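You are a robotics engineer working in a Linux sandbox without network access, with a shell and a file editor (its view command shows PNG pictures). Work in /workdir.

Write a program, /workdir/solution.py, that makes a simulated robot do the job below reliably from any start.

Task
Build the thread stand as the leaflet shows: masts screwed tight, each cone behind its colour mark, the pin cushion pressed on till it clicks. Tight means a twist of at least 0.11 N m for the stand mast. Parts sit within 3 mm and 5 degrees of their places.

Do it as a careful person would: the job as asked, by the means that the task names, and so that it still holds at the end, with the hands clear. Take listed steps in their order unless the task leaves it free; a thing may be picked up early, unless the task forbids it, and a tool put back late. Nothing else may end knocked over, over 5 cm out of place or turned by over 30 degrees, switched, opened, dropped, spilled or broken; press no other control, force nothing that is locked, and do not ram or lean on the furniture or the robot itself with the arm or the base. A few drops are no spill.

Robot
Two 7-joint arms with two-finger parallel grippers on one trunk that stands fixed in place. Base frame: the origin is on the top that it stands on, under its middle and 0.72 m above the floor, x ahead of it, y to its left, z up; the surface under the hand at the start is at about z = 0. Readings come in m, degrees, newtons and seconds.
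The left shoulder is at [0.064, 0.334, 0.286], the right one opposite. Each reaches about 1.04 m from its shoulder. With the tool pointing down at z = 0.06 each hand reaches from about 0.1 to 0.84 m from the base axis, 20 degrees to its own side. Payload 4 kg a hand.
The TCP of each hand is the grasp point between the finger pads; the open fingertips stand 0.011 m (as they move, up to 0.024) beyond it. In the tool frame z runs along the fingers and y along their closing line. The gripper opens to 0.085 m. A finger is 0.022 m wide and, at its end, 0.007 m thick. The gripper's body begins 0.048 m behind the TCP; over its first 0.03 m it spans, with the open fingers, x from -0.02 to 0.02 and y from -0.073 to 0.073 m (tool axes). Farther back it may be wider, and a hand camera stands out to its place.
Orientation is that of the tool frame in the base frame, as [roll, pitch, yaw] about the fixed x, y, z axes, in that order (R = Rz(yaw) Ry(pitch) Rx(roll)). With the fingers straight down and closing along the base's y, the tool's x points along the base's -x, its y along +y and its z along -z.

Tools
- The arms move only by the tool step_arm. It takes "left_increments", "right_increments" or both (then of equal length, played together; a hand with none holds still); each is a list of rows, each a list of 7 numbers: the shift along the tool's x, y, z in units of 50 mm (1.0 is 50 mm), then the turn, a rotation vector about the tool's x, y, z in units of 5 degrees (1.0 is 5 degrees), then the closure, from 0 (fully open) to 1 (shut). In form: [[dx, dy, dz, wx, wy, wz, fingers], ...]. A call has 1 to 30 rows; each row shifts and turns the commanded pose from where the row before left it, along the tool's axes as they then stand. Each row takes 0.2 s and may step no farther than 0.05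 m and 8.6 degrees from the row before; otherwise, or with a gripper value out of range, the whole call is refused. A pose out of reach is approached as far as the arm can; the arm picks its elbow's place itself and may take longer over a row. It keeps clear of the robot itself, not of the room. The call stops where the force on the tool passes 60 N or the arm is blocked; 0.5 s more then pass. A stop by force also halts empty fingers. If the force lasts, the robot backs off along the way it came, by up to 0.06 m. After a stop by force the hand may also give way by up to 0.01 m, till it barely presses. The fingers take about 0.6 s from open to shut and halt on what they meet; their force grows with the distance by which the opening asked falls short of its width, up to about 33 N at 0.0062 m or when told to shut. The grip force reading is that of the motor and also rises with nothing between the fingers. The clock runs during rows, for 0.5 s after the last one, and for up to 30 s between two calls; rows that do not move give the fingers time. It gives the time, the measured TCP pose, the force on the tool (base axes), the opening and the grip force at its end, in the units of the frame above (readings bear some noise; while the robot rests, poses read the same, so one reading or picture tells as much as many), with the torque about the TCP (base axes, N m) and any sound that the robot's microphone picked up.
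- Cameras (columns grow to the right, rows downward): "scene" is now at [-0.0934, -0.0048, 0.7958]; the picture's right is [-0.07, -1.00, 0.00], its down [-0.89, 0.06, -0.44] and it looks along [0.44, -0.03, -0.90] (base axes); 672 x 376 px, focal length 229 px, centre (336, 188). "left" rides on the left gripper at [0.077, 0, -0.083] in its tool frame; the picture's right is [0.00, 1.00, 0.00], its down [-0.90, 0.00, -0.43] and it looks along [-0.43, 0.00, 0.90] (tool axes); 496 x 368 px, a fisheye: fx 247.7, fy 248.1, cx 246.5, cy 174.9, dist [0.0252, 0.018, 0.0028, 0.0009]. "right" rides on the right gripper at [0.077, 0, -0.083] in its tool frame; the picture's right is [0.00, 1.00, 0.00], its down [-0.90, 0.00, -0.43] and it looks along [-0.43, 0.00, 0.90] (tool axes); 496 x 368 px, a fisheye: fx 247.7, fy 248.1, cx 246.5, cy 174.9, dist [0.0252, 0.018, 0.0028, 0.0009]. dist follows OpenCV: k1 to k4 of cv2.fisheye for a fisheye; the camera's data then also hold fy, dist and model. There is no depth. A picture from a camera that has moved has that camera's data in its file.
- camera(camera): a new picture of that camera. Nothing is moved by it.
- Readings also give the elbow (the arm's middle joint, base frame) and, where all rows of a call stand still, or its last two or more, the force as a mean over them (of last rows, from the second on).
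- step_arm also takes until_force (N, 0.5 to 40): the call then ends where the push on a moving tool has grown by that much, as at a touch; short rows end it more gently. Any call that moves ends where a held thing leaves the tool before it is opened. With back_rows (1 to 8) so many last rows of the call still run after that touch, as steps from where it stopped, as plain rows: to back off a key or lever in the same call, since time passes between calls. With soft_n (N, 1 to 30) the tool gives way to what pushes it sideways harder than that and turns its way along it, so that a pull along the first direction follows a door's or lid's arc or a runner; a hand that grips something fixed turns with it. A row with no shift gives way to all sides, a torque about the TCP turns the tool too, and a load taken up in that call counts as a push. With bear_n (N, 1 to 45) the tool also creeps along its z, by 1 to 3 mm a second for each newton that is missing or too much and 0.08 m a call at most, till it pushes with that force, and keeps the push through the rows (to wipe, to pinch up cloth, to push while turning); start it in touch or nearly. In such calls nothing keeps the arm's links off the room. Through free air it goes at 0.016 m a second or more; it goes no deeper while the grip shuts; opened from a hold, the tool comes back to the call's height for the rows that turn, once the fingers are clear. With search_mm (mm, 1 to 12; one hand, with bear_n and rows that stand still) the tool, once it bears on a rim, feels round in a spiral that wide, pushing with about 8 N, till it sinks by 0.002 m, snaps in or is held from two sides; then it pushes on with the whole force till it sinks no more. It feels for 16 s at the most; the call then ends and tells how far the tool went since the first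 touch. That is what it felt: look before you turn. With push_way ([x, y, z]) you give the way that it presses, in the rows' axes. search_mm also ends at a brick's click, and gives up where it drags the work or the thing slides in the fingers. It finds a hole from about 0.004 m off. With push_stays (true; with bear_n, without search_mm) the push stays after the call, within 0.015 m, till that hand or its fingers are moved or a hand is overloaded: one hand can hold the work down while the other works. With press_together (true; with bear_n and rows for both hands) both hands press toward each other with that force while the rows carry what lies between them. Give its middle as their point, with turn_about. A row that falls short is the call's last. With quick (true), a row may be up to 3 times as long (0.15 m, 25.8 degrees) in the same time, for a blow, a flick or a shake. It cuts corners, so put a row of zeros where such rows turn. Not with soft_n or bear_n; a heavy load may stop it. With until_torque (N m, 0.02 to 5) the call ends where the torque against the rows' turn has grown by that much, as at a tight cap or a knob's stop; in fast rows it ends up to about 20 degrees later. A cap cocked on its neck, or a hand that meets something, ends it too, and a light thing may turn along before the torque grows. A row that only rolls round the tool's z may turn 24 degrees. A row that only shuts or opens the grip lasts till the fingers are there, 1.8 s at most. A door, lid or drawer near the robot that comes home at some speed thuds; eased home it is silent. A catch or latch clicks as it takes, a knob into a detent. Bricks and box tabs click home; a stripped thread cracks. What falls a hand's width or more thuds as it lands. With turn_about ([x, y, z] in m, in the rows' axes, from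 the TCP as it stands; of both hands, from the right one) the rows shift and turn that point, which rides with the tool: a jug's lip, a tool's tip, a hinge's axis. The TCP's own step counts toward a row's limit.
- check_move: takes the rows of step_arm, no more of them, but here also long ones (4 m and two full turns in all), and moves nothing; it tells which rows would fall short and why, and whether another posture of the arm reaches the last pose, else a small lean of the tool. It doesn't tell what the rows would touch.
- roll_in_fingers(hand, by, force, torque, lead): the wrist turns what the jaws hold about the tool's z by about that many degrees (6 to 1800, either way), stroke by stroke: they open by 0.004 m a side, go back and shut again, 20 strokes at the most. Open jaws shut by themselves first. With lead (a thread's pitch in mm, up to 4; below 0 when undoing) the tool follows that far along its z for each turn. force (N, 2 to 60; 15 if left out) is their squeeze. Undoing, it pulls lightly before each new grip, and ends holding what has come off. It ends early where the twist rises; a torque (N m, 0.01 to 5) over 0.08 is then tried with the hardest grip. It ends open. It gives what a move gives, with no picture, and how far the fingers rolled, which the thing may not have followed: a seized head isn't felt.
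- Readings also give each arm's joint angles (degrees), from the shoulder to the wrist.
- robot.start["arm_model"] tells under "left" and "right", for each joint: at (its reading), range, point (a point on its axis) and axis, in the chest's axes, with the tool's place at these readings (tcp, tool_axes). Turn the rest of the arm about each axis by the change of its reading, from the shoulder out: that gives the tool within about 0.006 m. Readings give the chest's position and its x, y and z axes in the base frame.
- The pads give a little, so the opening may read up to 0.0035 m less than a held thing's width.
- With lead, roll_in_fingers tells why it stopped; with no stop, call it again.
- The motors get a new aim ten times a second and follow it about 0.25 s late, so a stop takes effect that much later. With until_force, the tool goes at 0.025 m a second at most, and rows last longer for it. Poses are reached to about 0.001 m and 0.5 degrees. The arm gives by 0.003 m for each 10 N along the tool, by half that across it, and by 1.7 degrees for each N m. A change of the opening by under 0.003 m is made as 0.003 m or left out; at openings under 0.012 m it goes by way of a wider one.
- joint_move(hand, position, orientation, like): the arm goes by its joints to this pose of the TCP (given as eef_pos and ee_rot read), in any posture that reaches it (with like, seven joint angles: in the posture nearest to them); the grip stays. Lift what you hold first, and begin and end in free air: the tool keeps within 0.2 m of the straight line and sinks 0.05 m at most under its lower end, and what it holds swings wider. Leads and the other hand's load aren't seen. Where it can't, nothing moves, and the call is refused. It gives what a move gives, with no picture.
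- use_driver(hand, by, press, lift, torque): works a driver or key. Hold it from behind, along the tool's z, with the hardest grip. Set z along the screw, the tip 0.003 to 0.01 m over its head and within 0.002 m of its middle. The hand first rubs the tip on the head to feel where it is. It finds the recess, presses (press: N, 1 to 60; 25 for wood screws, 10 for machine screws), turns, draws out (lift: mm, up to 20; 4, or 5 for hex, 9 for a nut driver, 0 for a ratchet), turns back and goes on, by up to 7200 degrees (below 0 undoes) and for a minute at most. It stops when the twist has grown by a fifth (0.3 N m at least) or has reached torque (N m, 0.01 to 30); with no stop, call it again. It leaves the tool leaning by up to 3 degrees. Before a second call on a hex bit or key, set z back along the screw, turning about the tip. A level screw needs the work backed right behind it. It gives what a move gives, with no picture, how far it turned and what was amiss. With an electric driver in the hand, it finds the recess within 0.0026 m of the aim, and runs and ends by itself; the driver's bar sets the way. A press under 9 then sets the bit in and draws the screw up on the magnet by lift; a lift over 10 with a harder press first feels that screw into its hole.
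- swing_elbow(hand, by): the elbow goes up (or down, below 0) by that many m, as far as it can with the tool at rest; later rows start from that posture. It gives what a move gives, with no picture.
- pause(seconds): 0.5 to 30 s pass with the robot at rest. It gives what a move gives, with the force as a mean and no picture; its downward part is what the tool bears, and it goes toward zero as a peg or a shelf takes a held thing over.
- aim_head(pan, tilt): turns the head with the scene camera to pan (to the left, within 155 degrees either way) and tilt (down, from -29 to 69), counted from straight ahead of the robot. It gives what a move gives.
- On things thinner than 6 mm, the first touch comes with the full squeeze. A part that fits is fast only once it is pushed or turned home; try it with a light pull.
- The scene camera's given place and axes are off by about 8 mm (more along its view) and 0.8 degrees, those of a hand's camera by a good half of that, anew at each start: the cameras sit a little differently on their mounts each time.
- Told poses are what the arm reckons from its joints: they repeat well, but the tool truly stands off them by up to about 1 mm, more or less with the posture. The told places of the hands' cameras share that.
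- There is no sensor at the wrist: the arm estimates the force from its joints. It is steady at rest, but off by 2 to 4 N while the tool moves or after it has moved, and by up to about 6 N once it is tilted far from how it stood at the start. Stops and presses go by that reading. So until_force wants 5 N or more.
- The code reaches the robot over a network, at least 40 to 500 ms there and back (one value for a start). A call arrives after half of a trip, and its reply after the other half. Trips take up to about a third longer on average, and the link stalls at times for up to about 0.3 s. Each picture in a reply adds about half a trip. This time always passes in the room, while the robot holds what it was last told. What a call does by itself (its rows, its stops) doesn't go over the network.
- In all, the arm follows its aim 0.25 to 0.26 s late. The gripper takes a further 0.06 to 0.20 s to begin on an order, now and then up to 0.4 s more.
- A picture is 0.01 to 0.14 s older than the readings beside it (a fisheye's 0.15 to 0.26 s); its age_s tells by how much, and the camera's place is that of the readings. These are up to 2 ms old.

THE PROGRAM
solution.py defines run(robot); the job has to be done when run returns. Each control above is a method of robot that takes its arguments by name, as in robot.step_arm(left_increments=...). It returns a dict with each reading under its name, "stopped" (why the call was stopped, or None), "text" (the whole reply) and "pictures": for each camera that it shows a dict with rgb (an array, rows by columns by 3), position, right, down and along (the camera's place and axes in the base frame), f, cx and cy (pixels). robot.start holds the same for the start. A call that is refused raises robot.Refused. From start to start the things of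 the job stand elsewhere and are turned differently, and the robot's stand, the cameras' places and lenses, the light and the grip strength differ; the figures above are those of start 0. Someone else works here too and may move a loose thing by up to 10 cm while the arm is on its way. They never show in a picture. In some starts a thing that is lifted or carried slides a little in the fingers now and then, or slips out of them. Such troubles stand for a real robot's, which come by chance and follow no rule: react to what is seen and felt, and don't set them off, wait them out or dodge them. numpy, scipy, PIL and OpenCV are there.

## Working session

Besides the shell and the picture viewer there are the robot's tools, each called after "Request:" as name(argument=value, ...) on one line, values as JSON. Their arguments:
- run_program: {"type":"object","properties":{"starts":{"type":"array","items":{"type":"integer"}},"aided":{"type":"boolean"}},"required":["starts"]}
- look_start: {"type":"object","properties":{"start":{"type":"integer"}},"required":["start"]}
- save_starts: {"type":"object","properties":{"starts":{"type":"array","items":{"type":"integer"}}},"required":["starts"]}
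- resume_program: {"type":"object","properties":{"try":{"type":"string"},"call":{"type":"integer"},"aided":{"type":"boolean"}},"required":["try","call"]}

Start 0 reads:
clock: 0.0
left_eef_pos: [0.3762, -0.0088, 0.2534]
left_ee_rot: [-180.0, 0.0, -180.0]
left_ft_force: [0.0, 0.0, 0.0]
left_ft_torque: [0.0, 0.0, 0.0]
left_opening: 0.0852
left_gripper_force: 0.1
left_joint angles: [44.3, 23.7, -3.7, 86.5, 1.6, 69.8, 131.7]
left_elbow: [0.1851, 0.2161, 0.671]
right_eef_pos: [0.4759, -0.3985, 0.3305]
right_ee_rot: [180.0, 0.1, -179.9]
right_ft_force: [0.0, 0.0, 0.0]
right_ft_torque: [0.0, 0.0, 0.0]
right_opening: 0.0852
right_gripper_force: 0.1
right_joint angles: [38.2, 26.7, 74.8, 85.8, -25.7, 87.0, -143.6]
right_elbow: [0.2193, -0.2179, 0.659]
chest position: [-0.0003, -0.0, 0.2856]
chest axes: [[1.0, 0.0004, 0.0], [-0.0004, 1.0, 0.0], [0.0, 0.0, 1.0]]
head pan, tilt: [-4.1, 63.8]
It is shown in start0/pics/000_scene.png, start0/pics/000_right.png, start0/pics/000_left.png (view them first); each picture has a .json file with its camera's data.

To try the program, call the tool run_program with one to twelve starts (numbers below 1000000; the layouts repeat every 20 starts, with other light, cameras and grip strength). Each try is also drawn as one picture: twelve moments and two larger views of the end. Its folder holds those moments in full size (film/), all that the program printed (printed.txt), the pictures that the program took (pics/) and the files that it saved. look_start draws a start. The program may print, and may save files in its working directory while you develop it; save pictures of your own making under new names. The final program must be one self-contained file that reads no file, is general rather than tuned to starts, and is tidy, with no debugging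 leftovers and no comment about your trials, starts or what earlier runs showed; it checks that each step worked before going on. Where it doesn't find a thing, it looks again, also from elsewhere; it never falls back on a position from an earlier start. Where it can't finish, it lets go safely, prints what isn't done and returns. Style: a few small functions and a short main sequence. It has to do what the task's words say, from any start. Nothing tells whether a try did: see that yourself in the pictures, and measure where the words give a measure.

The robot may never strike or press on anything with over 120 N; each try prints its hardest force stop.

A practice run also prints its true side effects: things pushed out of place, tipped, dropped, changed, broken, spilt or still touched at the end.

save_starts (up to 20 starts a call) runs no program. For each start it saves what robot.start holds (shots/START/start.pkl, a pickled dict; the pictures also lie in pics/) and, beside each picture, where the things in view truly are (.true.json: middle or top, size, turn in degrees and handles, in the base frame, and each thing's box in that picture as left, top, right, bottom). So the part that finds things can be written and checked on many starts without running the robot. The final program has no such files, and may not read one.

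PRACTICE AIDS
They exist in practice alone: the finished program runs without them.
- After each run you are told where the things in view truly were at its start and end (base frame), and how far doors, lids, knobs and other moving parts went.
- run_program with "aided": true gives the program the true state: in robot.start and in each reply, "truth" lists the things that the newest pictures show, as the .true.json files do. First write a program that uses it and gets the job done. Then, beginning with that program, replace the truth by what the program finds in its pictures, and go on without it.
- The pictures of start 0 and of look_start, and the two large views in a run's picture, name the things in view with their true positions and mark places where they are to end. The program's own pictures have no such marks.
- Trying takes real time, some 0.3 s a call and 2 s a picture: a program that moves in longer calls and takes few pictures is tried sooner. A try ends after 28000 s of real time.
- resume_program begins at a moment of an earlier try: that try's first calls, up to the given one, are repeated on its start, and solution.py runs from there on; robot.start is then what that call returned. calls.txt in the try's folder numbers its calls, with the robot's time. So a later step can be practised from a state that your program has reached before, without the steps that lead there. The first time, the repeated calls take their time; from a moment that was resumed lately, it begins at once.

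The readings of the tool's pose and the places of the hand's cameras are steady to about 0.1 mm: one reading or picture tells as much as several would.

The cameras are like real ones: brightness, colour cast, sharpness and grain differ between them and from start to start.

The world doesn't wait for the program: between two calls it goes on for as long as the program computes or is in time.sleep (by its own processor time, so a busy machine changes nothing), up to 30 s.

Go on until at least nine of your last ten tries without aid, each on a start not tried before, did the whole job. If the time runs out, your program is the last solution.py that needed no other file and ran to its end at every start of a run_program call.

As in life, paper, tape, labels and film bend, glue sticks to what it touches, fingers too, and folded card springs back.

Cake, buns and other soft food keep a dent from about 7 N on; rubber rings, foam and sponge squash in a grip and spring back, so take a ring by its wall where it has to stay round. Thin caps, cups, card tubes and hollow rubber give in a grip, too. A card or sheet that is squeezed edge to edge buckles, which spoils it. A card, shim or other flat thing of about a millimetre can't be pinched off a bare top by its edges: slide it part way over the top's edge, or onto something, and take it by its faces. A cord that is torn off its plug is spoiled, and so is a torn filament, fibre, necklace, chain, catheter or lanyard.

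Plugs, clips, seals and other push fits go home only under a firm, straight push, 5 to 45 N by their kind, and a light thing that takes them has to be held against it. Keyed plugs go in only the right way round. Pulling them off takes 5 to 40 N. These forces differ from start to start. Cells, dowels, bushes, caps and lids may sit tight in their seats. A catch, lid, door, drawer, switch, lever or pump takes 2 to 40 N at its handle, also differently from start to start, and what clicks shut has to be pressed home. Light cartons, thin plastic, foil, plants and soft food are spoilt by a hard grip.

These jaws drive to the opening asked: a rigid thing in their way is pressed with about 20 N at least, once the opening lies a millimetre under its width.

```bash
cd /workdir; ls -laR . | head -50; cat start0/pics/*.json; nproc; free -g; python3 -c "import cv2, scipy, numpy; print(cv2.__version__, scipy.__version__, numpy.__version__)"; pip list 2>/dev/null
```

```text
.:
total 16
drwxr-xr-x  4 agent agent 4096 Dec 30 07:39 .
drwxr-xr-x 22 root  root  4096 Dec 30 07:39 ..
drwxr-xr-x  2 agent agent 4096 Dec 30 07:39 pics
drwxr-xr-x  3 agent agent 4096 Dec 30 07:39 start0

./pics:
total 8
drwxr-xr-x 2 agent agent 4096 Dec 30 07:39 .
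drwxr-xr-x 4 agent agent 4096 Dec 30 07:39 ..

./start0:
total 12
drwxr-xr-x 3 agent agent 4096 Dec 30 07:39 .
drwxr-xr-x 4 agent agent 4096 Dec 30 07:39 ..
drwxr-xr-x 2 agent agent 4096 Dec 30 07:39 pics

./start0/pics:
total 920
drwxr-xr-x 2 agent agent   4096 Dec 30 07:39 .
drwxr-xr-x 3 agent agent   4096 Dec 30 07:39 ..
-rw-r--r-- 1 agent agent    267 Jan  1  1970 000_left.json
-rw-r--r-- 1 agent agent 268022 Jan  1  1970 000_left.png
-rw-r--r-- 1 agent agent    269 Jan  1  1970 000_right.json
-rw-r--r-- 1 agent agent 271057 Jan  1  1970 000_right.png
-rw-r--r-- 1 agent agent    199 Jan  1  1970 000_scene.json
-rw-r--r-- 1 agent agent 375236 Jan  1  1970 000_scene.png
{"position": [0.2989, -0.0084, 0.3369], "right": [0.001, 1.0, -0.0], "down": [0.9035, -0.0009, 0.4287], "along": [0.4287, -0.0004, -0.9035], "f": 247.7, "cx": 246.5, "cy": 174.9, "fy": 248.1, "dist": [0.0252, 0.018, 0.0028, 0.0009], "model": "fisheye", "age_s": 0.23}{"position": [0.4002, -0.3987, 0.413], "right": [-0.0002, 1.0, -0.0004], "down": [0.903, 0.0004, 0.4296], "along": [0.4296, -0.0002, -0.903], "f": 247.7, "cx": 246.5, "cy": 174.9, "fy": 248.1, "dist": [0.0252, 0.018, 0.0028, 0.0009], "model": "fisheye", "age_s": 0.219}{"position": [-0.0934, -0.0048, 0.7958], "right": [-0.0704, -0.9975, 0.0], "down": [-0.8947, 0.0632, -0.4421], "along": [0.441, -0.0311, -0.897], "f": 229.0, "cx": 336.0, "cy": 188.0, "age_s": 0.118}2
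               total        used        free      shared  buff/cache   available
Mem:               3           0           3           0           0           3
Swap:              0           0           0
4.12.0 1.16.1 2.3.5
```

View /workdir/start0/pics/000_scene.png

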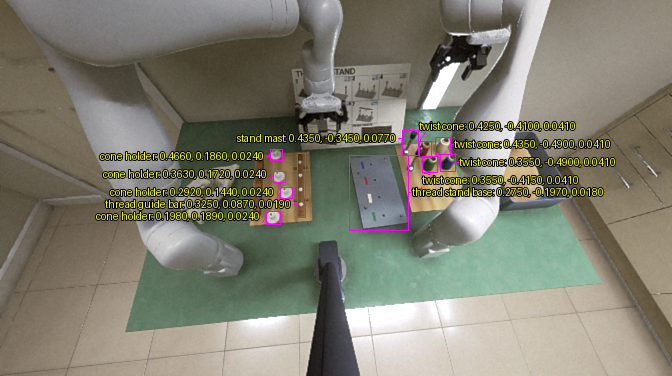

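View /workdir/start0/pics/000_right.png

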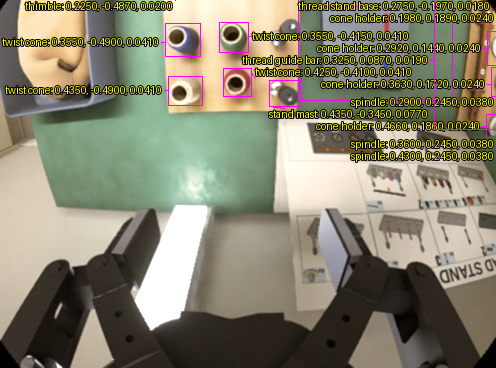

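View /workdir/start0/pics/000_left.png

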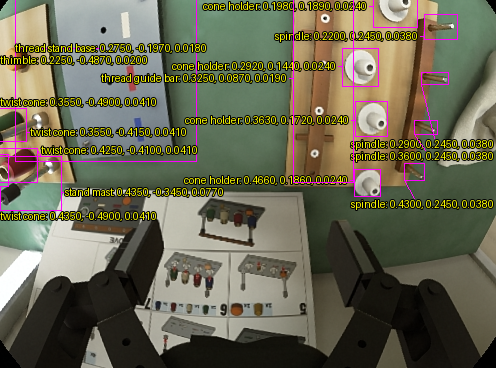

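Request:
save_starts(starts=[0,1,2,3,4,5,6,7,8,9,10,11,12,13,14,15,16,17,18,19])

```text
shots/0: start.pkl, pics/000_scene.true.json, pics/000_right.true.json, pics/000_left.true.json
shots/1: start.pkl, pics/000_scene.true.json, pics/000_right.true.json, pics/000_left.true.json
shots/2: start.pkl, pics/000_scene.true.json, pics/000_right.true.json, pics/000_left.true.json
shots/3: start.pkl, pics/000_scene.true.json, pics/000_right.true.json, pics/000_left.true.json
shots/4: start.pkl, pics/000_scene.true.json, pics/000_right.true.json, pics/000_left.true.json
shots/5: start.pkl, pics/000_scene.true.json, pics/000_right.true.json, pics/000_left.true.json
shots/6: start.pkl, pics/000_scene.true.json, pics/000_right.true.json, pics/000_left.true.json
shots/7: start.pkl, pics/000_scene.true.json, pics/000_right.true.json, pics/000_left.true.json
shots/8: start.pkl, pics/000_scene.true.json, pics/000_right.true.json, pics/000_left.true.json
shots/9: start.pkl, pics/000_scene.true.json, pics/000_right.true.json, pics/000_left.true.json
shots/10: start.pkl, pics/000_scene.true.json, pics/000_right.true.json, pics/000_left.true.json
shots/11: start.pkl, pics/000_scene.true.json, pics/000_right.true.json, pics/000_left.true.json
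shots/12: start.pkl, pics/000_scene.true.json, pics/000_right.true.json, pics/000_left.true.json
shots/13: start.pkl, pics/000_scene.true.json, pics/000_right.true.json, pics/000_left.true.json
shots/14: start.pkl, pics/000_scene.true.json, pics/000_right.true.json, pics/000_left.true.json
shots/15: start.pkl, pics/000_scene.true.json, pics/000_right.true.json, pics/000_left.true.json
shots/16: start.pkl, pics/000_scene.true.json, pics/000_right.true.json, pics/000_left.true.json
shots/17: start.pkl, pics/000_scene.true.json, pics/000_right.true.json, pics/000_left.true.json
shots/18: start.pkl, pics/000_scene.true.json, pics/000_right.true.json, pics/000_left.true.json
shots/19: start.pkl, pics/000_scene.true.json, pics/000_right.true.json, pics/000_left.true.json
```

Request:
look_start(start=1)

```text
clock: 0.0
left_eef_pos: [0.4495, 0.0944, 0.2999]
left_ee_rot: [180.0, -0.1, -180.0]
left_ft_force: [0.0, 0.0, 0.0]
left_ft_torque: [0.0, 0.0, 0.0]
left_opening: 0.0852
left_gripper_force: 0.1
left_joint angles: [10.5, 23.9, -31.3, 81.2, 12.4, 78.4, 137.9]
left_elbow: [0.2261, 0.3061, 0.6721]
right_eef_pos: [0.4515, -0.302, 0.2479]
right_ee_rot: [180.0, 0.1, -179.9]
right_ft_force: [0.0, 0.0, 0.0]
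right_ft_torque: [0.0, 0.0, 0.0]
right_opening: 0.0852
right_gripper_force: 0.1
right_joint angles: [-45.4, 38.8, -82.2, 99.0, 39.4, 78.1, 135.7]
right_elbow: [0.2339, -0.5209, 0.6178]
chest position: [0.0, 0.0001, 0.2857]
chest axes: [[1.0, 0.0004, 0.0], [-0.0004, 1.0, 0.0], [0.0, 0.0, 1.0]]
head pan, tilt: [-10.7, 68.8]
pictures: runs/002_start1/pics/000_scene.png, runs/002_start1/pics/000_right.png, runs/002_start1/pics/000_left.png
```

```bash
cd /workdir; ls shots/0 shots/0/pics; cat shots/0/pics/000_scene.true.json; echo; cat shots/0/pics/000_left.true.json; echo; cat shots/0/pics/000_right.true.json; python3 -c "
import pickle
d=pickle.load(open('shots/0/start.pkl','rb'))
for k,v in d.items():
    if k!='pictures': print(k, v)
for k,v in d['pictures'].items(): print(k,{a:b for a,b in v.items() if a!='rgb'})
"
```

```text
shots/0:
pics
start.pkl

shots/0/pics:
000_left.json
000_left.png
000_left.true.json
000_right.json
000_right.png
000_right.true.json
000_scene.json
000_scene.png
000_scene.true.json
{"time_s": 0.0, "things": [{"name": "thread stand base", "centre": [0.275, -0.197, 0.018], "size": [0.29, 0.16, 0.036], "yaw": -177.0, "tilt": 0, "foot_top_z": [0.0, 0.036], "box": [349, 155, 408, 230]}, {"name": "spindle", "centre": [0.22, 0.245, 0.038], "size": [0.008, 0.008, 0.06], "yaw": 90.0, "tilt": 0, "foot_top_z": [0.008, 0.068]}, {"name": "cone holder", "centre": [0.198, 0.189, 0.024], "size": [0.046, 0.046, 0.032], "yaw": 165.0, "tilt": 0, "foot_top_z": [0.008, 0.04], "box": [266, 211, 280, 224]}, {"name": "twist cone", "centre": [0.355, -0.49, 0.041], "size": [0.044, 0.044, 0.066], "yaw": 90.0, "tilt": 0, "foot_top_z": [0.008, 0.074], "box": [440, 154, 455, 171]}, {"name": "spindle", "centre": [0.29, 0.245, 0.038], "size": [0.008, 0.008, 0.06], "yaw": 90.0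, "tilt": 0, "foot_top_z": [0.008, 0.068]}, {"name": "cone holder", "centre": [0.292, 0.144, 0.024], "size": [0.046, 0.046, 0.032], "yaw": -9.0, "tilt": 0, "foot_top_z": [0.008, 0.04], "box": [280, 187, 292, 198]}, {"name": "twist cone", "centre": [0.425, -0.41, 0.041], "size": [0.044, 0.044, 0.066], "yaw": 162.0, "tilt": 0, "foot_top_z": [0.008, 0.074], "box": [419, 141, 431, 157]}, {"name": "spindle", "centre": [0.36, 0.245, 0.038], "size": [0.008, 0.008, 0.06], "yaw": 90.0, "tilt": 0, "foot_top_z": [0.008, 0.068]}, {"name": "cone holder", "centre": [0.363, 0.172, 0.024], "size": [0.046, 0.046, 0.032], "yaw": 90.0, "tilt": 0, "foot_top_z": [0.008, 0.04], "box": [273, 171, 285, 182]}, {"name": "twist cone", "centre": [0.435, -0.49, 0.041], "size": [0.044, 0.044, 0.066], "yaw": 90.0, "tilt": 0, "foot_top_z": [0.008, 0.074], "box": [435, 137, 450, 154]}, {"name": "spindle", "centre": [0.43, 0.245, 0.038], "size": [0.008, 0.008, 0.06], "yaw": 90.0, "tilt": 0, "foot_top_z": [0.008, 0.068]}, {"name": "cone holder", "centre": [0.466, 0.186, 0.024], "size": [0.046, 0.046, 0.032], "yaw": -131.0, "tilt": 0, "foot_top_z": [0.008, 0.04], "box": [270, 149, 282, 160]}, {"name": "twist cone", "centre": [0.355, -0.415, 0.041], "size": [0.044, 0.044, 0.066], "yaw": 90.0, "tilt": 0, "foot_top_z": [0.008, 0.074], "box": [422, 156, 437, 172]}, {"name": "thread guide bar", "centre": [0.325, 0.087, 0.019], "size": [0.27, 0.022, 0.006], "yaw": 0.0, "tilt": 0, "foot_top_z": [0.016, 0.022], "box": [297, 153, 305, 217]}, {"name": "thimble", "centre": [0.225, -0.487, 0.02], "size": [0.018, 0.018, 0.023], "yaw": 14.0, "tilt": 0, "foot_top_z": [0.008, 0.031]}, {"name": "stand mast", "centre": [0.435, -0.345, 0.077], "size": [0.025, 0.025, 0.138], "yaw": 90.0, "tilt": 0, "foot_top_z": [0.008, 0.146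], "box": [402, 130, 418, 155]}]}
{"time_s": 0.0, "things": [{"name": "thread stand base", "centre": [0.275, -0.197, 0.018], "size": [0.29, 0.16, 0.036], "yaw": -177.0, "tilt": 0, "foot_top_z": [0.0, 0.036], "box": [15, -66, 196, 161]}, {"name": "spindle", "centre": [0.22, 0.245, 0.038], "size": [0.008, 0.008, 0.06], "yaw": 90.0, "tilt": 0, "foot_top_z": [0.008, 0.068], "box": [424, 14, 457, 39]}, {"name": "cone holder", "centre": [0.198, 0.189, 0.024], "size": [0.046, 0.046, 0.032], "yaw": 165.0, "tilt": 0, "foot_top_z": [0.008, 0.04], "box": [373, -16, 417, 27]}, {"name": "twist cone", "centre": [0.355, -0.49, 0.041], "size": [0.044, 0.044, 0.066], "yaw": 90.0, "tilt": 0, "foot_top_z": [0.008, 0.074], "box": [-39, 114, -4, 145]}, {"name": "spindle", "centre": [0.29, 0.245, 0.038], "size": [0.008, 0.008, 0.06], "yaw": 90.0, "tilt": 0, "foot_top_z": [0.008, 0.068], "box": [421, 72, 448, 84]}, {"name": "cone holder", "centre": [0.292, 0.144, 0.024], "size": [0.046, 0.046, 0.032], "yaw": -9.0, "tilt": 0, "foot_top_z": [0.008, 0.04], "box": [342, 48, 378, 86]}, {"name": "twist cone", "centre": [0.425, -0.41, 0.041], "size": [0.044, 0.044, 0.066], "yaw": 162.0, "tilt": 0, "foot_top_z": [0.008, 0.074], "box": [-1, 148, 37, 182]}, {"name": "spindle", "centre": [0.36, 0.245, 0.038], "size": [0.008, 0.008, 0.06], "yaw": 90.0, "tilt": 0, "foot_top_z": [0.008, 0.068], "box": [414, 120, 437, 134]}, {"name": "cone holder", "centre": [0.363, 0.172, 0.024], "size": [0.046, 0.046, 0.032], "yaw": 90.0, "tilt": 0, "foot_top_z": [0.008, 0.04], "box": [355, 101, 387, 136]}, {"name": "twist cone", "centre": [0.435, -0.49, 0.041], "size": [0.044, 0.044, 0.066], "yaw": 90.0, "tilt": 0, "foot_top_z": [0.008, 0.074], "box": [-24, 154, 8, 186]}, {"name": "spindle", "centre": [0.43, 0.245, 0.038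], "size": [0.008, 0.008, 0.06], "yaw": 90.0, "tilt": 0, "foot_top_z": [0.008, 0.068], "box": [404, 163, 424, 180]}, {"name": "cone holder", "centre": [0.466, 0.186, 0.024], "size": [0.046, 0.046, 0.032], "yaw": -131.0, "tilt": 0, "foot_top_z": [0.008, 0.04], "box": [354, 169, 380, 196]}, {"name": "twist cone", "centre": [0.355, -0.415, 0.041], "size": [0.044, 0.044, 0.066], "yaw": 90.0, "tilt": 0, "foot_top_z": [0.008, 0.074], "box": [-17, 108, 26, 141]}, {"name": "thread guide bar", "centre": [0.325, 0.087, 0.019], "size": [0.27, 0.022, 0.006], "yaw": 0.0, "tilt": 0, "foot_top_z": [0.016, 0.022], "box": [293, -20, 353, 182]}, {"name": "thimble", "centre": [0.225, -0.487, 0.02], "size": [0.018, 0.018, 0.023], "yaw": 14.0, "tilt": 0, "foot_top_z": [0.008, 0.031], "box": [-34, 46, -13, 68]}, {"name": "stand mast", "centre": [0.435, -0.345, 0.077], "size": [0.025, 0.025, 0.138], "yaw": 90.0, "tilt": 0, "foot_top_z": [0.008, 0.146], "box": [-5, 156, 61, 210]}]}
{"time_s": 0.0, "things": [{"name": "thread stand base", "centre": [0.275, -0.197, 0.018], "size": [0.29, 0.16, 0.036], "yaw": -177.0, "tilt": 0, "foot_top_z": [0.0, 0.036], "box": [298, -92, 452, 100]}, {"name": "spindle", "centre": [0.22, 0.245, 0.038], "size": [0.008, 0.008, 0.06], "yaw": 90.0, "tilt": 0, "foot_top_z": [0.008, 0.068]}, {"name": "cone holder", "centre": [0.198, 0.189, 0.024], "size": [0.046, 0.046, 0.032], "yaw": 165.0, "tilt": 0, "foot_top_z": [0.008, 0.04], "box": [501, -7, 526, 27]}, {"name": "twist cone", "centre": [0.355, -0.49, 0.041], "size": [0.044, 0.044, 0.066], "yaw": 90.0, "tilt": 0, "foot_top_z": [0.008, 0.074], "box": [165, 23, 200, 56]}, {"name": "spindle", "centre": [0.29, 0.245, 0.038], "size": [0.008, 0.008, 0.06], "yaw": 90.0, "tilt": 0, "foot_top_z": [0.008, 0.068], "box": [525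, 51, 535, 61]}, {"name": "cone holder", "centre": [0.292, 0.144, 0.024], "size": [0.046, 0.046, 0.032], "yaw": -9.0, "tilt": 0, "foot_top_z": [0.008, 0.04], "box": [487, 31, 516, 65]}, {"name": "twist cone", "centre": [0.425, -0.41, 0.041], "size": [0.044, 0.044, 0.066], "yaw": 162.0, "tilt": 0, "foot_top_z": [0.008, 0.074], "box": [223, 68, 251, 96]}, {"name": "spindle", "centre": [0.36, 0.245, 0.038], "size": [0.008, 0.008, 0.06], "yaw": 90.0, "tilt": 0, "foot_top_z": [0.008, 0.068], "box": [520, 81, 540, 94]}, {"name": "cone holder", "centre": [0.363, 0.172, 0.024], "size": [0.046, 0.046, 0.032], "yaw": 90.0, "tilt": 0, "foot_top_z": [0.008, 0.04], "box": [491, 67, 516, 96]}, {"name": "twist cone", "centre": [0.435, -0.49, 0.041], "size": [0.044, 0.044, 0.066], "yaw": 90.0, "tilt": 0, "foot_top_z": [0.008, 0.074], "box": [168, 76, 202, 105]}, {"name": "spindle", "centre": [0.43, 0.245, 0.038], "size": [0.008, 0.008, 0.06], "yaw": 90.0, "tilt": 0, "foot_top_z": [0.008, 0.068], "box": [515, 113, 532, 122]}, {"name": "cone holder", "centre": [0.466, 0.186, 0.024], "size": [0.046, 0.046, 0.032], "yaw": -131.0, "tilt": 0, "foot_top_z": [0.008, 0.04], "box": [486, 114, 507, 137]}, {"name": "twist cone", "centre": [0.355, -0.415, 0.041], "size": [0.044, 0.044, 0.066], "yaw": 90.0, "tilt": 0, "foot_top_z": [0.008, 0.074], "box": [219, 22, 248, 52]}, {"name": "thread guide bar", "centre": [0.325, 0.087, 0.019], "size": [0.27, 0.022, 0.006], "yaw": 0.0, "tilt": 0, "foot_top_z": [0.016, 0.022], "box": [434, -31, 523, 129]}, {"name": "thimble", "centre": [0.225, -0.487, 0.02], "size": [0.018, 0.018, 0.023], "yaw": 14.0, "tilt": 0, "foot_top_z": [0.008, 0.031], "box": [179, -45, 196, -29]}, {"name": "stand mast", "centre": [0.435, -0.345, 0.077], "size": [0.025, 0.025, 0.138], "yaw":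 90.0, "tilt": 0, "foot_top_z": [0.008, 0.146], "box": [269, 80, 300, 106]}]}stopped None
text clock: 0.0
left_eef_pos: [0.3762, -0.0088, 0.2534]
left_ee_rot: [-180.0, 0.0, -180.0]
left_ft_force: [0.0, 0.0, 0.0]
left_ft_torque: [0.0, 0.0, 0.0]
left_opening: 0.0852
left_gripper_force: 0.1
left_joint angles: [44.3, 23.7, -3.7, 86.5, 1.6, 69.8, 131.7]
left_elbow: [0.1851, 0.2161, 0.671]
right_eef_pos: [0.4759, -0.3985, 0.3305]
right_ee_rot: [180.0, 0.1, -179.9]
right_ft_force: [0.0, 0.0, 0.0]
right_ft_torque: [0.0, 0.0, 0.0]
right_opening: 0.0852
right_gripper_force: 0.1
right_joint angles: [38.2, 26.7, 74.8, 85.8, -25.7, 87.0, -143.6]
right_elbow: [0.2193, -0.2179, 0.659]
chest position: [-0.0003, -0.0, 0.2856]
chest axes: [[1.0, 0.0004, 0.0], [-0.0004, 1.0, 0.0], [0.0, 0.0, 1.0]]
head pan, tilt: [-4.1, 63.8]
clock 0.0
left_eef_pos [0.3762, -0.0088, 0.2534]
left_ee_rot [-180.0, 0.0, -180.0]
left_ft_force [0.0, 0.0, 0.0]
left_ft_torque [0.0, 0.0, 0.0]
left_opening 0.0852
left_gripper_force 0.1
left_joint angles [44.3, 23.7, -3.7, 86.5, 1.6, 69.8, 131.7]
left_elbow [0.1851, 0.2161, 0.671]
right_eef_pos [0.4759, -0.3985, 0.3305]
right_ee_rot [180.0, 0.1, -179.9]
right_ft_force [0.0, 0.0, 0.0]
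right_ft_torque [0.0, 0.0, 0.0]
right_opening 0.0852
right_gripper_force 0.1
right_joint angles [38.2, 26.7, 74.8, 85.8, -25.7, 87.0, -143.6]
right_elbow [0.2193, -0.2179, 0.659]
chest position [-0.0003, -0.0, 0.2856]
chest axes [[1.0, 0.0004, 0.0], [-0.0004, 1.0, 0.0], [0.0, 0.0, 1.0]]
head pan, tilt [-4.1, 63.8]
arm_model {'left': {'at': [44.32, 23.74, -3.72, 86.5, 1.61, 69.82, 131.72], 'range': [[-175.0, 175.0], [-126.0, 126.0], [-175.0, 175.0], [2.0, 145.0], [-175.0, 175.0], [-117.0, 117.0], [-175.0, 175.0]], 'point': [[0.06, 0.33, -0.1283], [0.0638, 0.3338, 0.0], [0.1288, 0.2792, 0.1926], [0.1847, 0.2158, 0.3854], [0.3102, 0.0655, 0.3136], [0.3762, -0.0088, 0.277], [0.3761, -0.0089, 0.1096]], 'axis': [[0.0, 0.0, -1.0], [0.6986, 0.7155, 0.0], [0.2881, -0.2813, 0.9154], [0.7396, 0.6725, -0.0261], [0.6247, -0.7004, -0.3452], [0.7464, 0.6655, 0.0003], [0.0001, 0.0003, -1.0]], 'slides': [False, False, False, False, False, False, False], 'tcp': [0.3761, -0.0088, -0.0325], 'tool_axes': [[-1.0, -0.0001, -0.0001], [-0.0001, 1.0, 0.0003], [0.0001, 0.0003, -1.0]]}, 'right': {'at': [38.18, 26.67, 74.75, 85.76, -25.72, 86.99, -143.63], 'range': [[-175.0, 175.0], [-126.0, 126.0], [-175.0, 175.0], [2.0, 145.0], [-175.0, 175.0], [-117.0, 117.0], [-175.0, 175.0]], 'point': [[0.06, -0.33, -0.1283], [0.0633, -0.3342, 0.0], [0.1415, -0.2809, 0.188], [0.219, -0.2178, 0.3733], [0.3901, -0.3362, 0.3597], [0.4755, -0.3987, 0.3543], [0.4758, -0.3986, 0.1868]], 'axis': [[0.0, 0.0, 1.0], [-0.6181, 0.7861, 0.0], [-0.3529, -0.2775, -0.8936], [0.5152, 0.7396, -0.4331], [-0.805, 0.591, 0.0517], [0.5918, 0.8061, 0.0003], [-0.0009, 0.0003, 1.0]], 'slides': [False, False, False, False, False, False, False], 'tcp': [0.4759, -0.3986, 0.0448], 'tool_axes': [[-1.0, -0.0014, -0.0009], [-0.0014, 1.0, -0.0003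], [0.0009, -0.0003, -1.0]]}}
scene {'position': array([-0.0934, -0.0048,  0.7958]), 'right': array([-0.0704, -0.9975,  0.    ]), 'down': array([-0.8947,  0.0632, -0.4421]), 'along': array([ 0.441 , -0.0311, -0.897 ]), 'f': 229.0, 'cx': 336.0, 'cy': 188.0, 'age_s': 0.118}
right {'position': array([ 0.4002, -0.3987,  0.413 ]), 'right': array([-2.e-04,  1.e+00, -4.e-04]), 'down': array([9.030e-01, 4.000e-04, 4.296e-01]), 'along': array([ 4.296e-01, -2.000e-04, -9.030e-01]), 'f': 247.7, 'cx': 246.5, 'cy': 174.9, 'fy': 248.1, 'dist': array([0.0252, 0.018 , 0.0028, 0.0009]), 'model': 'fisheye', 'age_s': 0.219}
left {'position': array([ 0.2989, -0.0084,  0.3369]), 'right': array([ 0.001,  1.   , -0.   ]), 'down': array([ 9.035e-01, -9.000e-04,  4.287e-01]), 'along': array([ 4.287e-01, -4.000e-04, -9.035e-01]), 'f': 247.7, 'cx': 246.5, 'cy': 174.9, 'fy': 248.1, 'dist': array([0.0252, 0.018 , 0.0028, 0.0009]), 'model': 'fisheye', 'age_s': 0.23}
```

View /workdir/runs/002_start1/pics/000_scene.png

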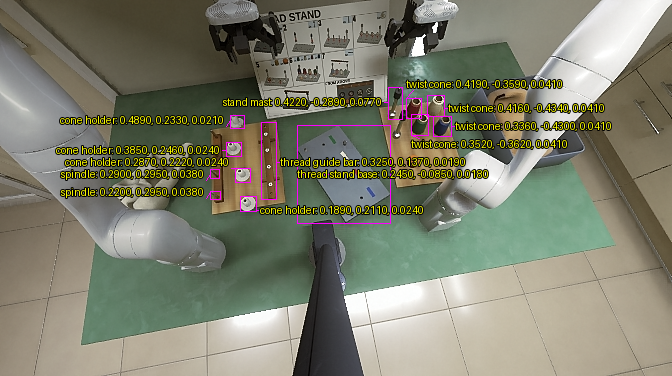

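```bash
cd /workdir; cat > tab.py <<'E'
import json,glob,pickle
for s in range(20):
    T={}
    for c in ['scene','left','right']:
        for t in json.load(open(f'shots/{s}/pics/000_{c}.true.json'))['things']:
            T[(t['name'],tuple(t['centre']))]=t
    d=pickle.load(open(f'shots/{s}/start.pkl','rb'))
    print('==',s,d['left_eef_pos'],d['right_eef_pos'],d['head pan, tilt'],d['chest position'])
    names=sorted(set(k[0] for k in T))
    for n in names:
        print('  ',n,[ (*t['centre'],t['yaw'],t['tilt']) if n in('thread stand base','thread guide bar') or t['tilt'] else tuple(t['centre']) for k,t in T.items() if k[0]==n], set(tuple(t['size']) for k,t in T.items() if k[0]==n))
E
python3 tab.py
python3 -c "
import cv2,numpy as np
ims=[cv2.imread(f'shots/{s}/pics/000_scene.png')[20:280,140:600] for s in range(20)]
for k in range(2):
  cv2.imwrite(f'pics/sheet{k}.png',np.vstack([np.hstack(ims[k*8+i*4:k*8+i*4+4]) for i in range(3)]))
"
```

```text
== 0 [0.3762, -0.0088, 0.2534] [0.4759, -0.3985, 0.3305] [-4.1, 63.8] [-0.0003, -0.0, 0.2856]
   cone holder [(0.198, 0.189, 0.024), (0.292, 0.144, 0.024), (0.363, 0.172, 0.024), (0.466, 0.186, 0.024)] {(0.046, 0.046, 0.032)}
   spindle [(0.22, 0.245, 0.038), (0.29, 0.245, 0.038), (0.36, 0.245, 0.038), (0.43, 0.245, 0.038)] {(0.008, 0.008, 0.06)}
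   stand mast [(0.435, -0.345, 0.077)] {(0.025, 0.025, 0.138)}
   thimble [(0.225, -0.487, 0.02)] {(0.018, 0.018, 0.023)}
   thread guide bar [(0.325, 0.087, 0.019, 0.0, 0)] {(0.27, 0.022, 0.006)}
   thread stand base [(0.275, -0.197, 0.018, -177.0, 0)] {(0.29, 0.16, 0.036)}
   twist cone [(0.355, -0.49, 0.041), (0.425, -0.41, 0.041), (0.435, -0.49, 0.041), (0.355, -0.415, 0.041)] {(0.044, 0.044, 0.066)}
== 1 [0.4495, 0.0944, 0.2999] [0.4515, -0.302, 0.2479] [-10.7, 68.8] [0.0, 0.0001, 0.2857]
   cone holder [(0.189, 0.211, 0.024), (0.287, 0.222, 0.024), (0.385, 0.246, 0.024), (0.489, 0.233, 0.021, 82.0, 14)] {(0.046, 0.046, 0.032)}
   spindle [(0.22, 0.295, 0.038), (0.29, 0.295, 0.038), (0.36, 0.295, 0.038), (0.43, 0.295, 0.038)] {(0.008, 0.008, 0.06)}
   stand mast [(0.422, -0.289, 0.077)] {(0.025, 0.025, 0.138)}
   thimble [(0.174, -0.417, 0.02)] {(0.018, 0.018, 0.023)}
   thread guide bar [(0.325, 0.137, 0.019, 0.0, 0)] {(0.27, 0.022, 0.006)}
   thread stand base [(0.245, -0.085, 0.018, 23.0, 0)] {(0.29, 0.16, 0.036)}
   twist cone [(0.336, -0.43, 0.041), (0.419, -0.359, 0.041), (0.416, -0.434, 0.041), (0.352, -0.362, 0.041)] {(0.044, 0.044, 0.066)}
== 2 [0.4039, 0.2207, 0.3263] [0.4421, -0.1266, 0.3365] [11.2, 61.0] [-0.0002, -0.0001, 0.2858]
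   cone holder [(0.104, 0.43, 0.016), (0.318, 0.317, 0.024), (0.411, 0.308, 0.024), (0.483, 0.33, 0.024)] {(0.046, 0.046, 0.032)}
   spindle [(0.252, 0.39, 0.038), (0.322, 0.39, 0.038), (0.392, 0.389, 0.038), (0.462, 0.388, 0.038)] {(0.008, 0.008, 0.06)}
   stand mast [(0.483, -0.194, 0.077)] {(0.025, 0.025, 0.138)}
   thimble [(0.32, -0.153, 0.02)] {(0.018, 0.018, 0.023)}
   thread guide bar [(0.355, 0.231, 0.019, -1.0, 0)] {(0.27, 0.022, 0.006)}
   thread stand base [(0.335, 0.062, 0.018, -15.0, 0)] {(0.29, 0.16, 0.036)}
   twist cone [(0.393, -0.333, 0.041), (0.478, -0.263, 0.041), (0.473, -0.338, 0.041), (0.398, -0.258, 0.041)] {(0.044, 0.044, 0.066)}
== 3 [0.439, 0.1352, 0.3449] [0.4836, -0.2487, 0.2539] [-14.5, 58.7] [0.0001, -0.0001, 0.2859]
   cone holder [(0.212, 0.222, 0.024), (0.287, 0.222, 0.024), (0.433, 0.191, 0.024), (0.485, 0.331, 0.021, -26.0, 14)] {(0.046, 0.046, 0.032)}
   spindle [(0.22, 0.295, 0.038), (0.29, 0.295, 0.038), (0.36, 0.295, 0.038), (0.43, 0.295, 0.038)] {(0.008, 0.008, 0.06)}
   stand mast [(0.428, -0.283, 0.077)] {(0.025, 0.025, 0.138)}
   thimble [(0.261, -0.417, 0.02)] {(0.018, 0.018, 0.023)}
   thread guide bar [(0.325, 0.137, 0.019, 0.0, 0)] {(0.27, 0.022, 0.006)}
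   thread stand base [(0.258, -0.092, 0.018, -162.0, 0)] {(0.29, 0.16, 0.036)}
   twist cone [(0.348, -0.428, 0.041), (0.428, -0.353, 0.041), (0.428, -0.428, 0.041), (0.348, -0.353, 0.041)] {(0.044, 0.044, 0.066)}
== 4 [0.4394, 0.1353, 0.2958] [0.481, -0.253, 0.3124] [9.9, 67.8] [0.0002, -0.0001, 0.2858]
   cone holder [(0.19, 0.281, 0.024), (0.438, 0.351, 0.021, 86.0, 14), (0.283, 0.277, 0.024), (0.41, 0.255, 0.024)] {(0.046, 0.046, 0.032)}
   spindle [(0.17, 0.345, 0.038), (0.24, 0.345, 0.038), (0.31, 0.345, 0.038), (0.38, 0.345, 0.038)] {(0.008, 0.008, 0.06)}
   stand mast [(0.385, -0.245, 0.077)] {(0.025, 0.025, 0.138)}
   thimble [(0.17, -0.363, 0.02)] {(0.018, 0.018, 0.023)}
   thread guide bar [(0.275, 0.187, 0.019, 0.0, 0)] {(0.27, 0.022, 0.006)}
   thread stand base [(0.188, -0.035, 0.018, -83.0, 0)] {(0.29, 0.16, 0.036)}
   twist cone [(0.305, -0.39, 0.041), (0.385, -0.315, 0.041), (0.385, -0.39, 0.041), (0.305, -0.315, 0.041)] {(0.044, 0.044, 0.066)}
== 5 [0.4502, 0.0964, 0.319] [0.4941, -0.2261, 0.2727] [9.3, 67.7] [0.0002, 0.0, 0.286]
   cone holder [(0.213, 0.297, 0.021, -56.0, 15), (0.273, 0.216, 0.024), (0.413, 0.222, 0.024), (0.532, 0.326, 0.022, 54.0, 18)] {(0.046, 0.046, 0.032)}
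   spindle [(0.27, 0.295, 0.038), (0.34, 0.295, 0.038), (0.41, 0.295, 0.038), (0.48, 0.295, 0.038)] {(0.008, 0.008, 0.06)}
   stand mast [(0.485, -0.295, 0.077)] {(0.025, 0.025, 0.138)}
   thimble [(0.334, -0.261, 0.02)] {(0.018, 0.018, 0.023)}
   thread guide bar [(0.375, 0.137, 0.019, 0.0, 0)] {(0.27, 0.022, 0.006)}
   thread stand base [(0.354, -0.061, 0.018, -173.0, 0)] {(0.29, 0.16, 0.036)}
   twist cone [(0.405, -0.44, 0.041), (0.485, -0.365, 0.041), (0.485, -0.44, 0.041), (0.42, -0.371, 0.041)] {(0.044, 0.044, 0.066)}
== 6 [0.4899, 0.2349, 0.2574] [0.4856, -0.2444, 0.3104] [-0.9, 62.6] [0.0001, -0.0002, 0.2857]
   cone holder [(0.169, 0.251, 0.023, -56.0, 20), (0.287, 0.272, 0.024), (0.163, 0.34, 0.021, 62.0, 15), (0.397, 0.275, 0.024)] {(0.046, 0.046, 0.032)}
   spindle [(0.22, 0.345, 0.038), (0.29, 0.345, 0.038), (0.36, 0.345, 0.038), (0.43, 0.345, 0.038)] {(0.008, 0.008, 0.06)}
   stand mast [(0.435, -0.245, 0.077)] {(0.025, 0.025, 0.138)}
   thimble [(0.201, -0.25, 0.02)] {(0.018, 0.018, 0.023)}
   thread guide bar [(0.325, 0.187, 0.019, 0.0, 0)] {(0.27, 0.022, 0.006)}
   thread stand base [(0.305, -0.054, 0.018, -19.0, 0)] {(0.29, 0.16, 0.036)}
   twist cone [(0.355, -0.39, 0.041), (0.427, -0.329, 0.041), (0.435, -0.39, 0.041), (0.355, -0.315, 0.041)] {(0.044, 0.044, 0.066)}
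== 7 [0.4389, 0.1366, 0.3482] [0.4286, -0.1666, 0.3103] [18.3, 67.2] [0.0001, -0.0001, 0.2857]
   cone holder [(0.167, 0.257, 0.022, 125.0, 18), (0.265, 0.243, 0.024), (0.388, 0.268, 0.024), (0.47, 0.256, 0.024)] {(0.046, 0.046, 0.032)}
   spindle [(0.22, 0.345, 0.038), (0.29, 0.345, 0.038), (0.36, 0.345, 0.038), (0.43, 0.345, 0.038)] {(0.008, 0.008, 0.06)}
   stand mast [(0.435, -0.245, 0.077)] {(0.025, 0.025, 0.138)}
   thimble [(0.268, -0.395, 0.02)] {(0.018, 0.018, 0.023)}
   thread guide bar [(0.325, 0.187, 0.019, 0.0, 0)] {(0.27, 0.022, 0.006)}
   thread stand base [(0.235, -0.031, 0.018, -113.0, 0)] {(0.29, 0.16, 0.036)}
   twist cone [(0.355, -0.39, 0.041), (0.434, -0.298, 0.041), (0.435, -0.39, 0.041), (0.363, -0.306, 0.041)] {(0.044, 0.044, 0.066)}
== 8 [0.4971, 0.2194, 0.2524] [0.4252, -0.175, 0.304] [-4.2, 61.0] [0.0, -0.0001, 0.2857]
   cone holder [(0.212, 0.272, 0.024), (0.295, 0.254, 0.024), (0.385, 0.303, 0.024), (0.482, 0.244, 0.023, 69.0, 21)] {(0.046, 0.046, 0.032)}
   spindle [(0.22, 0.345, 0.038), (0.29, 0.345, 0.038), (0.36, 0.345, 0.038), (0.43, 0.345, 0.038)] {(0.008, 0.008, 0.06)}
   stand mast [(0.435, -0.245, 0.077)] {(0.025, 0.025, 0.138)}
   thimble [(0.204, -0.235, 0.02)] {(0.018, 0.018, 0.023)}
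   thread guide bar [(0.325, 0.187, 0.019, 0.0, 0)] {(0.27, 0.022, 0.006)}
   thread stand base [(0.285, -0.025, 0.018, -82.0, 0)] {(0.29, 0.16, 0.036)}
   twist cone [(0.355, -0.39, 0.041), (0.435, -0.315, 0.041), (0.435, -0.39, 0.041), (0.355, -0.315, 0.041)] {(0.044, 0.044, 0.066)}
== 9 [0.4323, 0.1556, 0.2736] [0.4349, -0.1501, 0.2726] [3.5, 60.0] [-0.0002, 0.0, 0.2857]
   cone holder [(0.229, 0.241, 0.024), (0.337, 0.272, 0.024), (0.409, 0.284, 0.024), (0.531, 0.266, 0.023, 159.0, 22)] {(0.046, 0.046, 0.032)}
   spindle [(0.27, 0.345, 0.038), (0.34, 0.345, 0.038), (0.41, 0.345, 0.038), (0.48, 0.345, 0.038)] {(0.008, 0.008, 0.06)}
   stand mast [(0.485, -0.245, 0.077)] {(0.025, 0.025, 0.138)}
   thimble [(0.239, -0.374, 0.02)] {(0.018, 0.018, 0.023)}
   thread guide bar [(0.375, 0.187, 0.019, 0.0, 0)] {(0.27, 0.022, 0.006)}
   thread stand base [(0.332, 0.012, 0.018, -172.0, 0)] {(0.29, 0.16, 0.036)}
   twist cone [(0.405, -0.39, 0.041), (0.485, -0.315, 0.041), (0.485, -0.39, 0.041), (0.405, -0.315, 0.041)] {(0.044, 0.044, 0.066)}
== 10 [0.4509, 0.3039, 0.319] [0.3713, -0.0615, 0.3096] [2.7, 65.0] [0.0, -0.0, 0.2859]
   cone holder [(0.162, 0.407, 0.021, -35.0, 14), (0.252, 0.3, 0.024), (0.357, 0.296, 0.024), (0.458, 0.351, 0.024)] {(0.046, 0.046, 0.032)}
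   spindle [(0.22, 0.395, 0.038), (0.29, 0.395, 0.038), (0.36, 0.395, 0.038), (0.43, 0.395, 0.038)] {(0.008, 0.008, 0.06)}
   stand mast [(0.435, -0.195, 0.077)] {(0.025, 0.025, 0.138)}
   thimble [(0.373, -0.4, 0.009, -10.0, 90)] {(0.018, 0.018, 0.023)}
   thread guide bar [(0.325, 0.237, 0.019, 0.0, 0)] {(0.27, 0.022, 0.006)}
   thread stand base [(0.282, 0.029, 0.018, -11.0, 0)] {(0.29, 0.16, 0.036)}
   twist cone [(0.355, -0.34, 0.041), (0.449, -0.262, 0.041), (0.435, -0.34, 0.041), (0.355, -0.265, 0.041)] {(0.044, 0.044, 0.066)}
== 11 [0.4171, 0.1928, 0.271] [0.4361, -0.1458, 0.2595] [-8.2, 61.8] [0.0, -0.0, 0.2858]
   cone holder [(0.177, 0.26, 0.024), (0.286, 0.247, 0.024), (0.377, 0.261, 0.024), (0.484, 0.376, 0.022, 15.0, 17)] {(0.046, 0.046, 0.032)}
   spindle [(0.22, 0.345, 0.038), (0.29, 0.345, 0.038), (0.36, 0.345, 0.038), (0.43, 0.345, 0.038)] {(0.008, 0.008, 0.06)}
   stand mast [(0.435, -0.245, 0.077)] {(0.025, 0.025, 0.138)}
   thimble [(0.224, -0.224, 0.02)] {(0.018, 0.018, 0.023)}
   thread guide bar [(0.325, 0.187, 0.019, 0.0, 0)] {(0.27, 0.022, 0.006)}
   thread stand base [(0.335, -0.017, 0.018, -86.0, 0)] {(0.29, 0.16, 0.036)}
   twist cone [(0.355, -0.39, 0.041), (0.423, -0.316, 0.041), (0.435, -0.39, 0.041), (0.355, -0.315, 0.041)] {(0.044, 0.044, 0.066)}
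== 12 [0.5676, 0.3986, 0.2499] [0.4341, -0.1518, 0.3099] [5.7, 60.9] [-0.0, -0.0, 0.2859]
   cone holder [(0.215, 0.397, 0.022, -87.0, 16), (0.257, 0.294, 0.024), (0.413, 0.322, 0.024), (0.488, 0.322, 0.024)] {(0.046, 0.046, 0.032)}
   spindle [(0.27, 0.395, 0.038), (0.34, 0.395, 0.038), (0.41, 0.395, 0.038), (0.48, 0.395, 0.038)] {(0.008, 0.008, 0.06)}
   stand mast [(0.485, -0.195, 0.077)] {(0.025, 0.025, 0.138)}
   thimble [(0.348, -0.216, 0.02)] {(0.018, 0.018, 0.023)}
   thread guide bar [(0.375, 0.237, 0.019, 0.0, 0)] {(0.27, 0.022, 0.006)}
   thread stand base [(0.325, 0.02, 0.018, -120.0, 0)] {(0.29, 0.16, 0.036)}
   twist cone [(0.405, -0.34, 0.041), (0.473, -0.258, 0.041), (0.485, -0.34, 0.041), (0.405, -0.265, 0.041)] {(0.044, 0.044, 0.066)}
== 13 [0.4376, 0.1425, 0.3286] [0.5123, -0.1823, 0.2467] [-0.7, 63.1] [0.0002, -0.0, 0.2858]
   cone holder [(0.164, 0.363, 0.023, 1.0, 20), (0.196, 0.251, 0.024), (0.363, 0.261, 0.024), (0.477, 0.256, 0.021, -118.0, 16)] {(0.046, 0.046, 0.032)}
   spindle [(0.214, 0.351, 0.038), (0.284, 0.349, 0.038), (0.354, 0.346, 0.038), (0.424, 0.343, 0.038)] {(0.008, 0.008, 0.06)}
   stand mast [(0.435, -0.245, 0.077)] {(0.025, 0.025, 0.138)}
   thimble [(0.208, -0.335, 0.02)] {(0.018, 0.018, 0.023)}
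   thread guide bar [(0.313, 0.189, 0.019, -2.0, 0)] {(0.27, 0.022, 0.006)}
   thread stand base [(0.258, -0.031, 0.018, -138.0, 0)] {(0.29, 0.16, 0.036)}
   twist cone [(0.355, -0.39, 0.041), (0.435, -0.315, 0.041), (0.435, -0.39, 0.041), (0.355, -0.315, 0.041)] {(0.044, 0.044, 0.066)}
== 14 [0.4801, 0.2546, 0.248] [0.4281, -0.1693, 0.3035] [7.5, 61.5] [-0.0001, -0.0001, 0.2858]
   cone holder [(0.255, 0.33, 0.024), (0.33, 0.326, 0.024), (0.406, 0.322, 0.024), (0.468, 0.293, 0.024)] {(0.046, 0.046, 0.032)}
   spindle [(0.267, 0.402, 0.038), (0.337, 0.399, 0.038), (0.407, 0.395, 0.038), (0.477, 0.392, 0.038)] {(0.008, 0.008, 0.06)}
   stand mast [(0.485, -0.195, 0.077)] {(0.025, 0.025, 0.138)}
   thimble [(0.327, -0.359, 0.02)] {(0.018, 0.018, 0.023)}
   thread guide bar [(0.364, 0.239, 0.019, -3.0, 0)] {(0.27, 0.022, 0.006)}
   thread stand base [(0.34, -0.013, 0.018, 166.0, 0)] {(0.29, 0.16, 0.036)}
   twist cone [(0.39, -0.33, 0.041), (0.485, -0.265, 0.041), (0.485, -0.34, 0.041), (0.405, -0.265, 0.041)] {(0.044, 0.044, 0.066)}
== 15 [0.4827, 0.2495, 0.3197] [0.4974, -0.2195, 0.3077] [1.3, 60.5] [0.0001, 0.0001, 0.2857]
   cone holder [(0.184, 0.296, 0.024), (0.31, 0.27, 0.024), (0.382, 0.28, 0.024), (0.481, 0.272, 0.023, 1.0, 20)] {(0.046, 0.046, 0.032)}
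   spindle [(0.22, 0.345, 0.038), (0.29, 0.345, 0.038), (0.36, 0.345, 0.038), (0.43, 0.345, 0.038)] {(0.008, 0.008, 0.06)}
   stand mast [(0.435, -0.245, 0.077)] {(0.025, 0.025, 0.138)}
   thimble [(0.275, -0.346, 0.02)] {(0.018, 0.018, 0.023)}
   thread guide bar [(0.325, 0.187, 0.019, 0.0, 0)] {(0.27, 0.022, 0.006)}
   thread stand base [(0.357, -0.026, 0.018, -79.0, 0)] {(0.29, 0.16, 0.036)}
   twist cone [(0.355, -0.39, 0.041), (0.435, -0.315, 0.041), (0.435, -0.39, 0.041), (0.361, -0.301, 0.041)] {(0.044, 0.044, 0.066)}
== 16 [0.4935, 0.3451, 0.3025] [0.4507, -0.091, 0.2637] [2.4, 61.2] [0.0001, -0.0, 0.2858]
   cone holder [(0.161, 0.322, 0.024), (0.237, 0.322, 0.024), (0.311, 0.302, 0.024), (0.415, 0.296, 0.024)] {(0.046, 0.046, 0.032)}
   spindle [(0.17, 0.395, 0.038), (0.24, 0.395, 0.038), (0.31, 0.395, 0.038), (0.38, 0.395, 0.038)] {(0.008, 0.008, 0.06)}
   stand mast [(0.379, -0.188, 0.077)] {(0.025, 0.025, 0.138)}
   thimble [(0.158, -0.357, 0.02)] {(0.018, 0.018, 0.023)}
   thread guide bar [(0.275, 0.237, 0.019, 0.0, 0)] {(0.27, 0.022, 0.006)}
   thread stand base [(0.19, 0.029, 0.018, -87.0, 0)] {(0.29, 0.16, 0.036)}
   twist cone [(0.3, -0.333, 0.041), (0.379, -0.258, 0.041), (0.38, -0.333, 0.041), (0.299, -0.258, 0.041)] {(0.044, 0.044, 0.066)}
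== 17 [0.3988, 0.2294, 0.3108] [0.5346, -0.0967, 0.2448] [5.6, 64.1] [0.0, 0.0, 0.2859]
   cone holder [(0.164, 0.301, 0.022, -47.0, 15), (0.283, 0.296, 0.024), (0.363, 0.322, 0.024), (0.456, 0.335, 0.024)] {(0.046, 0.046, 0.032)}
   spindle [(0.22, 0.395, 0.038), (0.29, 0.395, 0.038), (0.36, 0.395, 0.038), (0.43, 0.395, 0.038)] {(0.008, 0.008, 0.06)}
   stand mast [(0.435, -0.195, 0.077)] {(0.025, 0.025, 0.138)}
   thimble [(0.293, -0.355, 0.02)] {(0.018, 0.018, 0.023)}
   thread guide bar [(0.325, 0.237, 0.019, 0.0, 0)] {(0.27, 0.022, 0.006)}
   thread stand base [(0.253, 0.02, 0.018, 37.0, 0)] {(0.29, 0.16, 0.036)}
   twist cone [(0.355, -0.34, 0.041), (0.435, -0.265, 0.041), (0.435, -0.34, 0.041), (0.355, -0.265, 0.041)] {(0.044, 0.044, 0.066)}
== 18 [0.5379, 0.0735, 0.3159] [0.4461, -0.3109, 0.2903] [-24.2, 65.8] [0.0, -0.0, 0.2859]
   cone holder [(0.261, 0.193, 0.024), (0.472, 0.242, 0.024), (0.184, 0.201, 0.024), (0.373, 0.143, 0.024)] {(0.046, 0.046, 0.032)}
   spindle [(0.22, 0.245, 0.038), (0.29, 0.245, 0.038), (0.36, 0.245, 0.038), (0.43, 0.245, 0.038)] {(0.008, 0.008, 0.06)}
   stand mast [(0.427, -0.339, 0.077)] {(0.025, 0.025, 0.138)}
   thimble [(0.283, -0.44, 0.02)] {(0.018, 0.018, 0.023)}
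   thread guide bar [(0.325, 0.087, 0.019, 0.0, 0)] {(0.27, 0.022, 0.006)}
   thread stand base [(0.289, -0.111, 0.018, -26.0, 0)] {(0.29, 0.16, 0.036)}
   twist cone [(0.342, -0.481, 0.041), (0.424, -0.409, 0.041), (0.422, -0.484, 0.041), (0.344, -0.406, 0.041)] {(0.044, 0.044, 0.066)}
== 19 [0.4092, 0.2092, 0.3402] [0.493, -0.2273, 0.2844] [-11.0, 64.4] [-0.0001, -0.0001, 0.2858]
   cone holder [(0.191, 0.274, 0.024), (0.267, 0.273, 0.024), (0.356, 0.291, 0.024), (0.466, 0.291, 0.022, 49.0, 15)] {(0.046, 0.046, 0.032)}
   spindle [(0.2, 0.346, 0.038), (0.27, 0.346, 0.038), (0.34, 0.345, 0.038), (0.41, 0.344, 0.038)] {(0.008, 0.008, 0.06)}
   stand mast [(0.435, -0.245, 0.077)] {(0.025, 0.025, 0.138)}
   thimble [(0.25, -0.328, 0.02)] {(0.018, 0.018, 0.023)}
   thread guide bar [(0.303, 0.187, 0.019, -1.0, 0)] {(0.27, 0.022, 0.006)}
   thread stand base [(0.359, -0.039, 0.018, 94.0, 0)] {(0.29, 0.16, 0.036)}
   twist cone [(0.355, -0.39, 0.041), (0.435, -0.315, 0.041), (0.435, -0.39, 0.041), (0.355, -0.315, 0.041)] {(0.044, 0.044, 0.066)}
```

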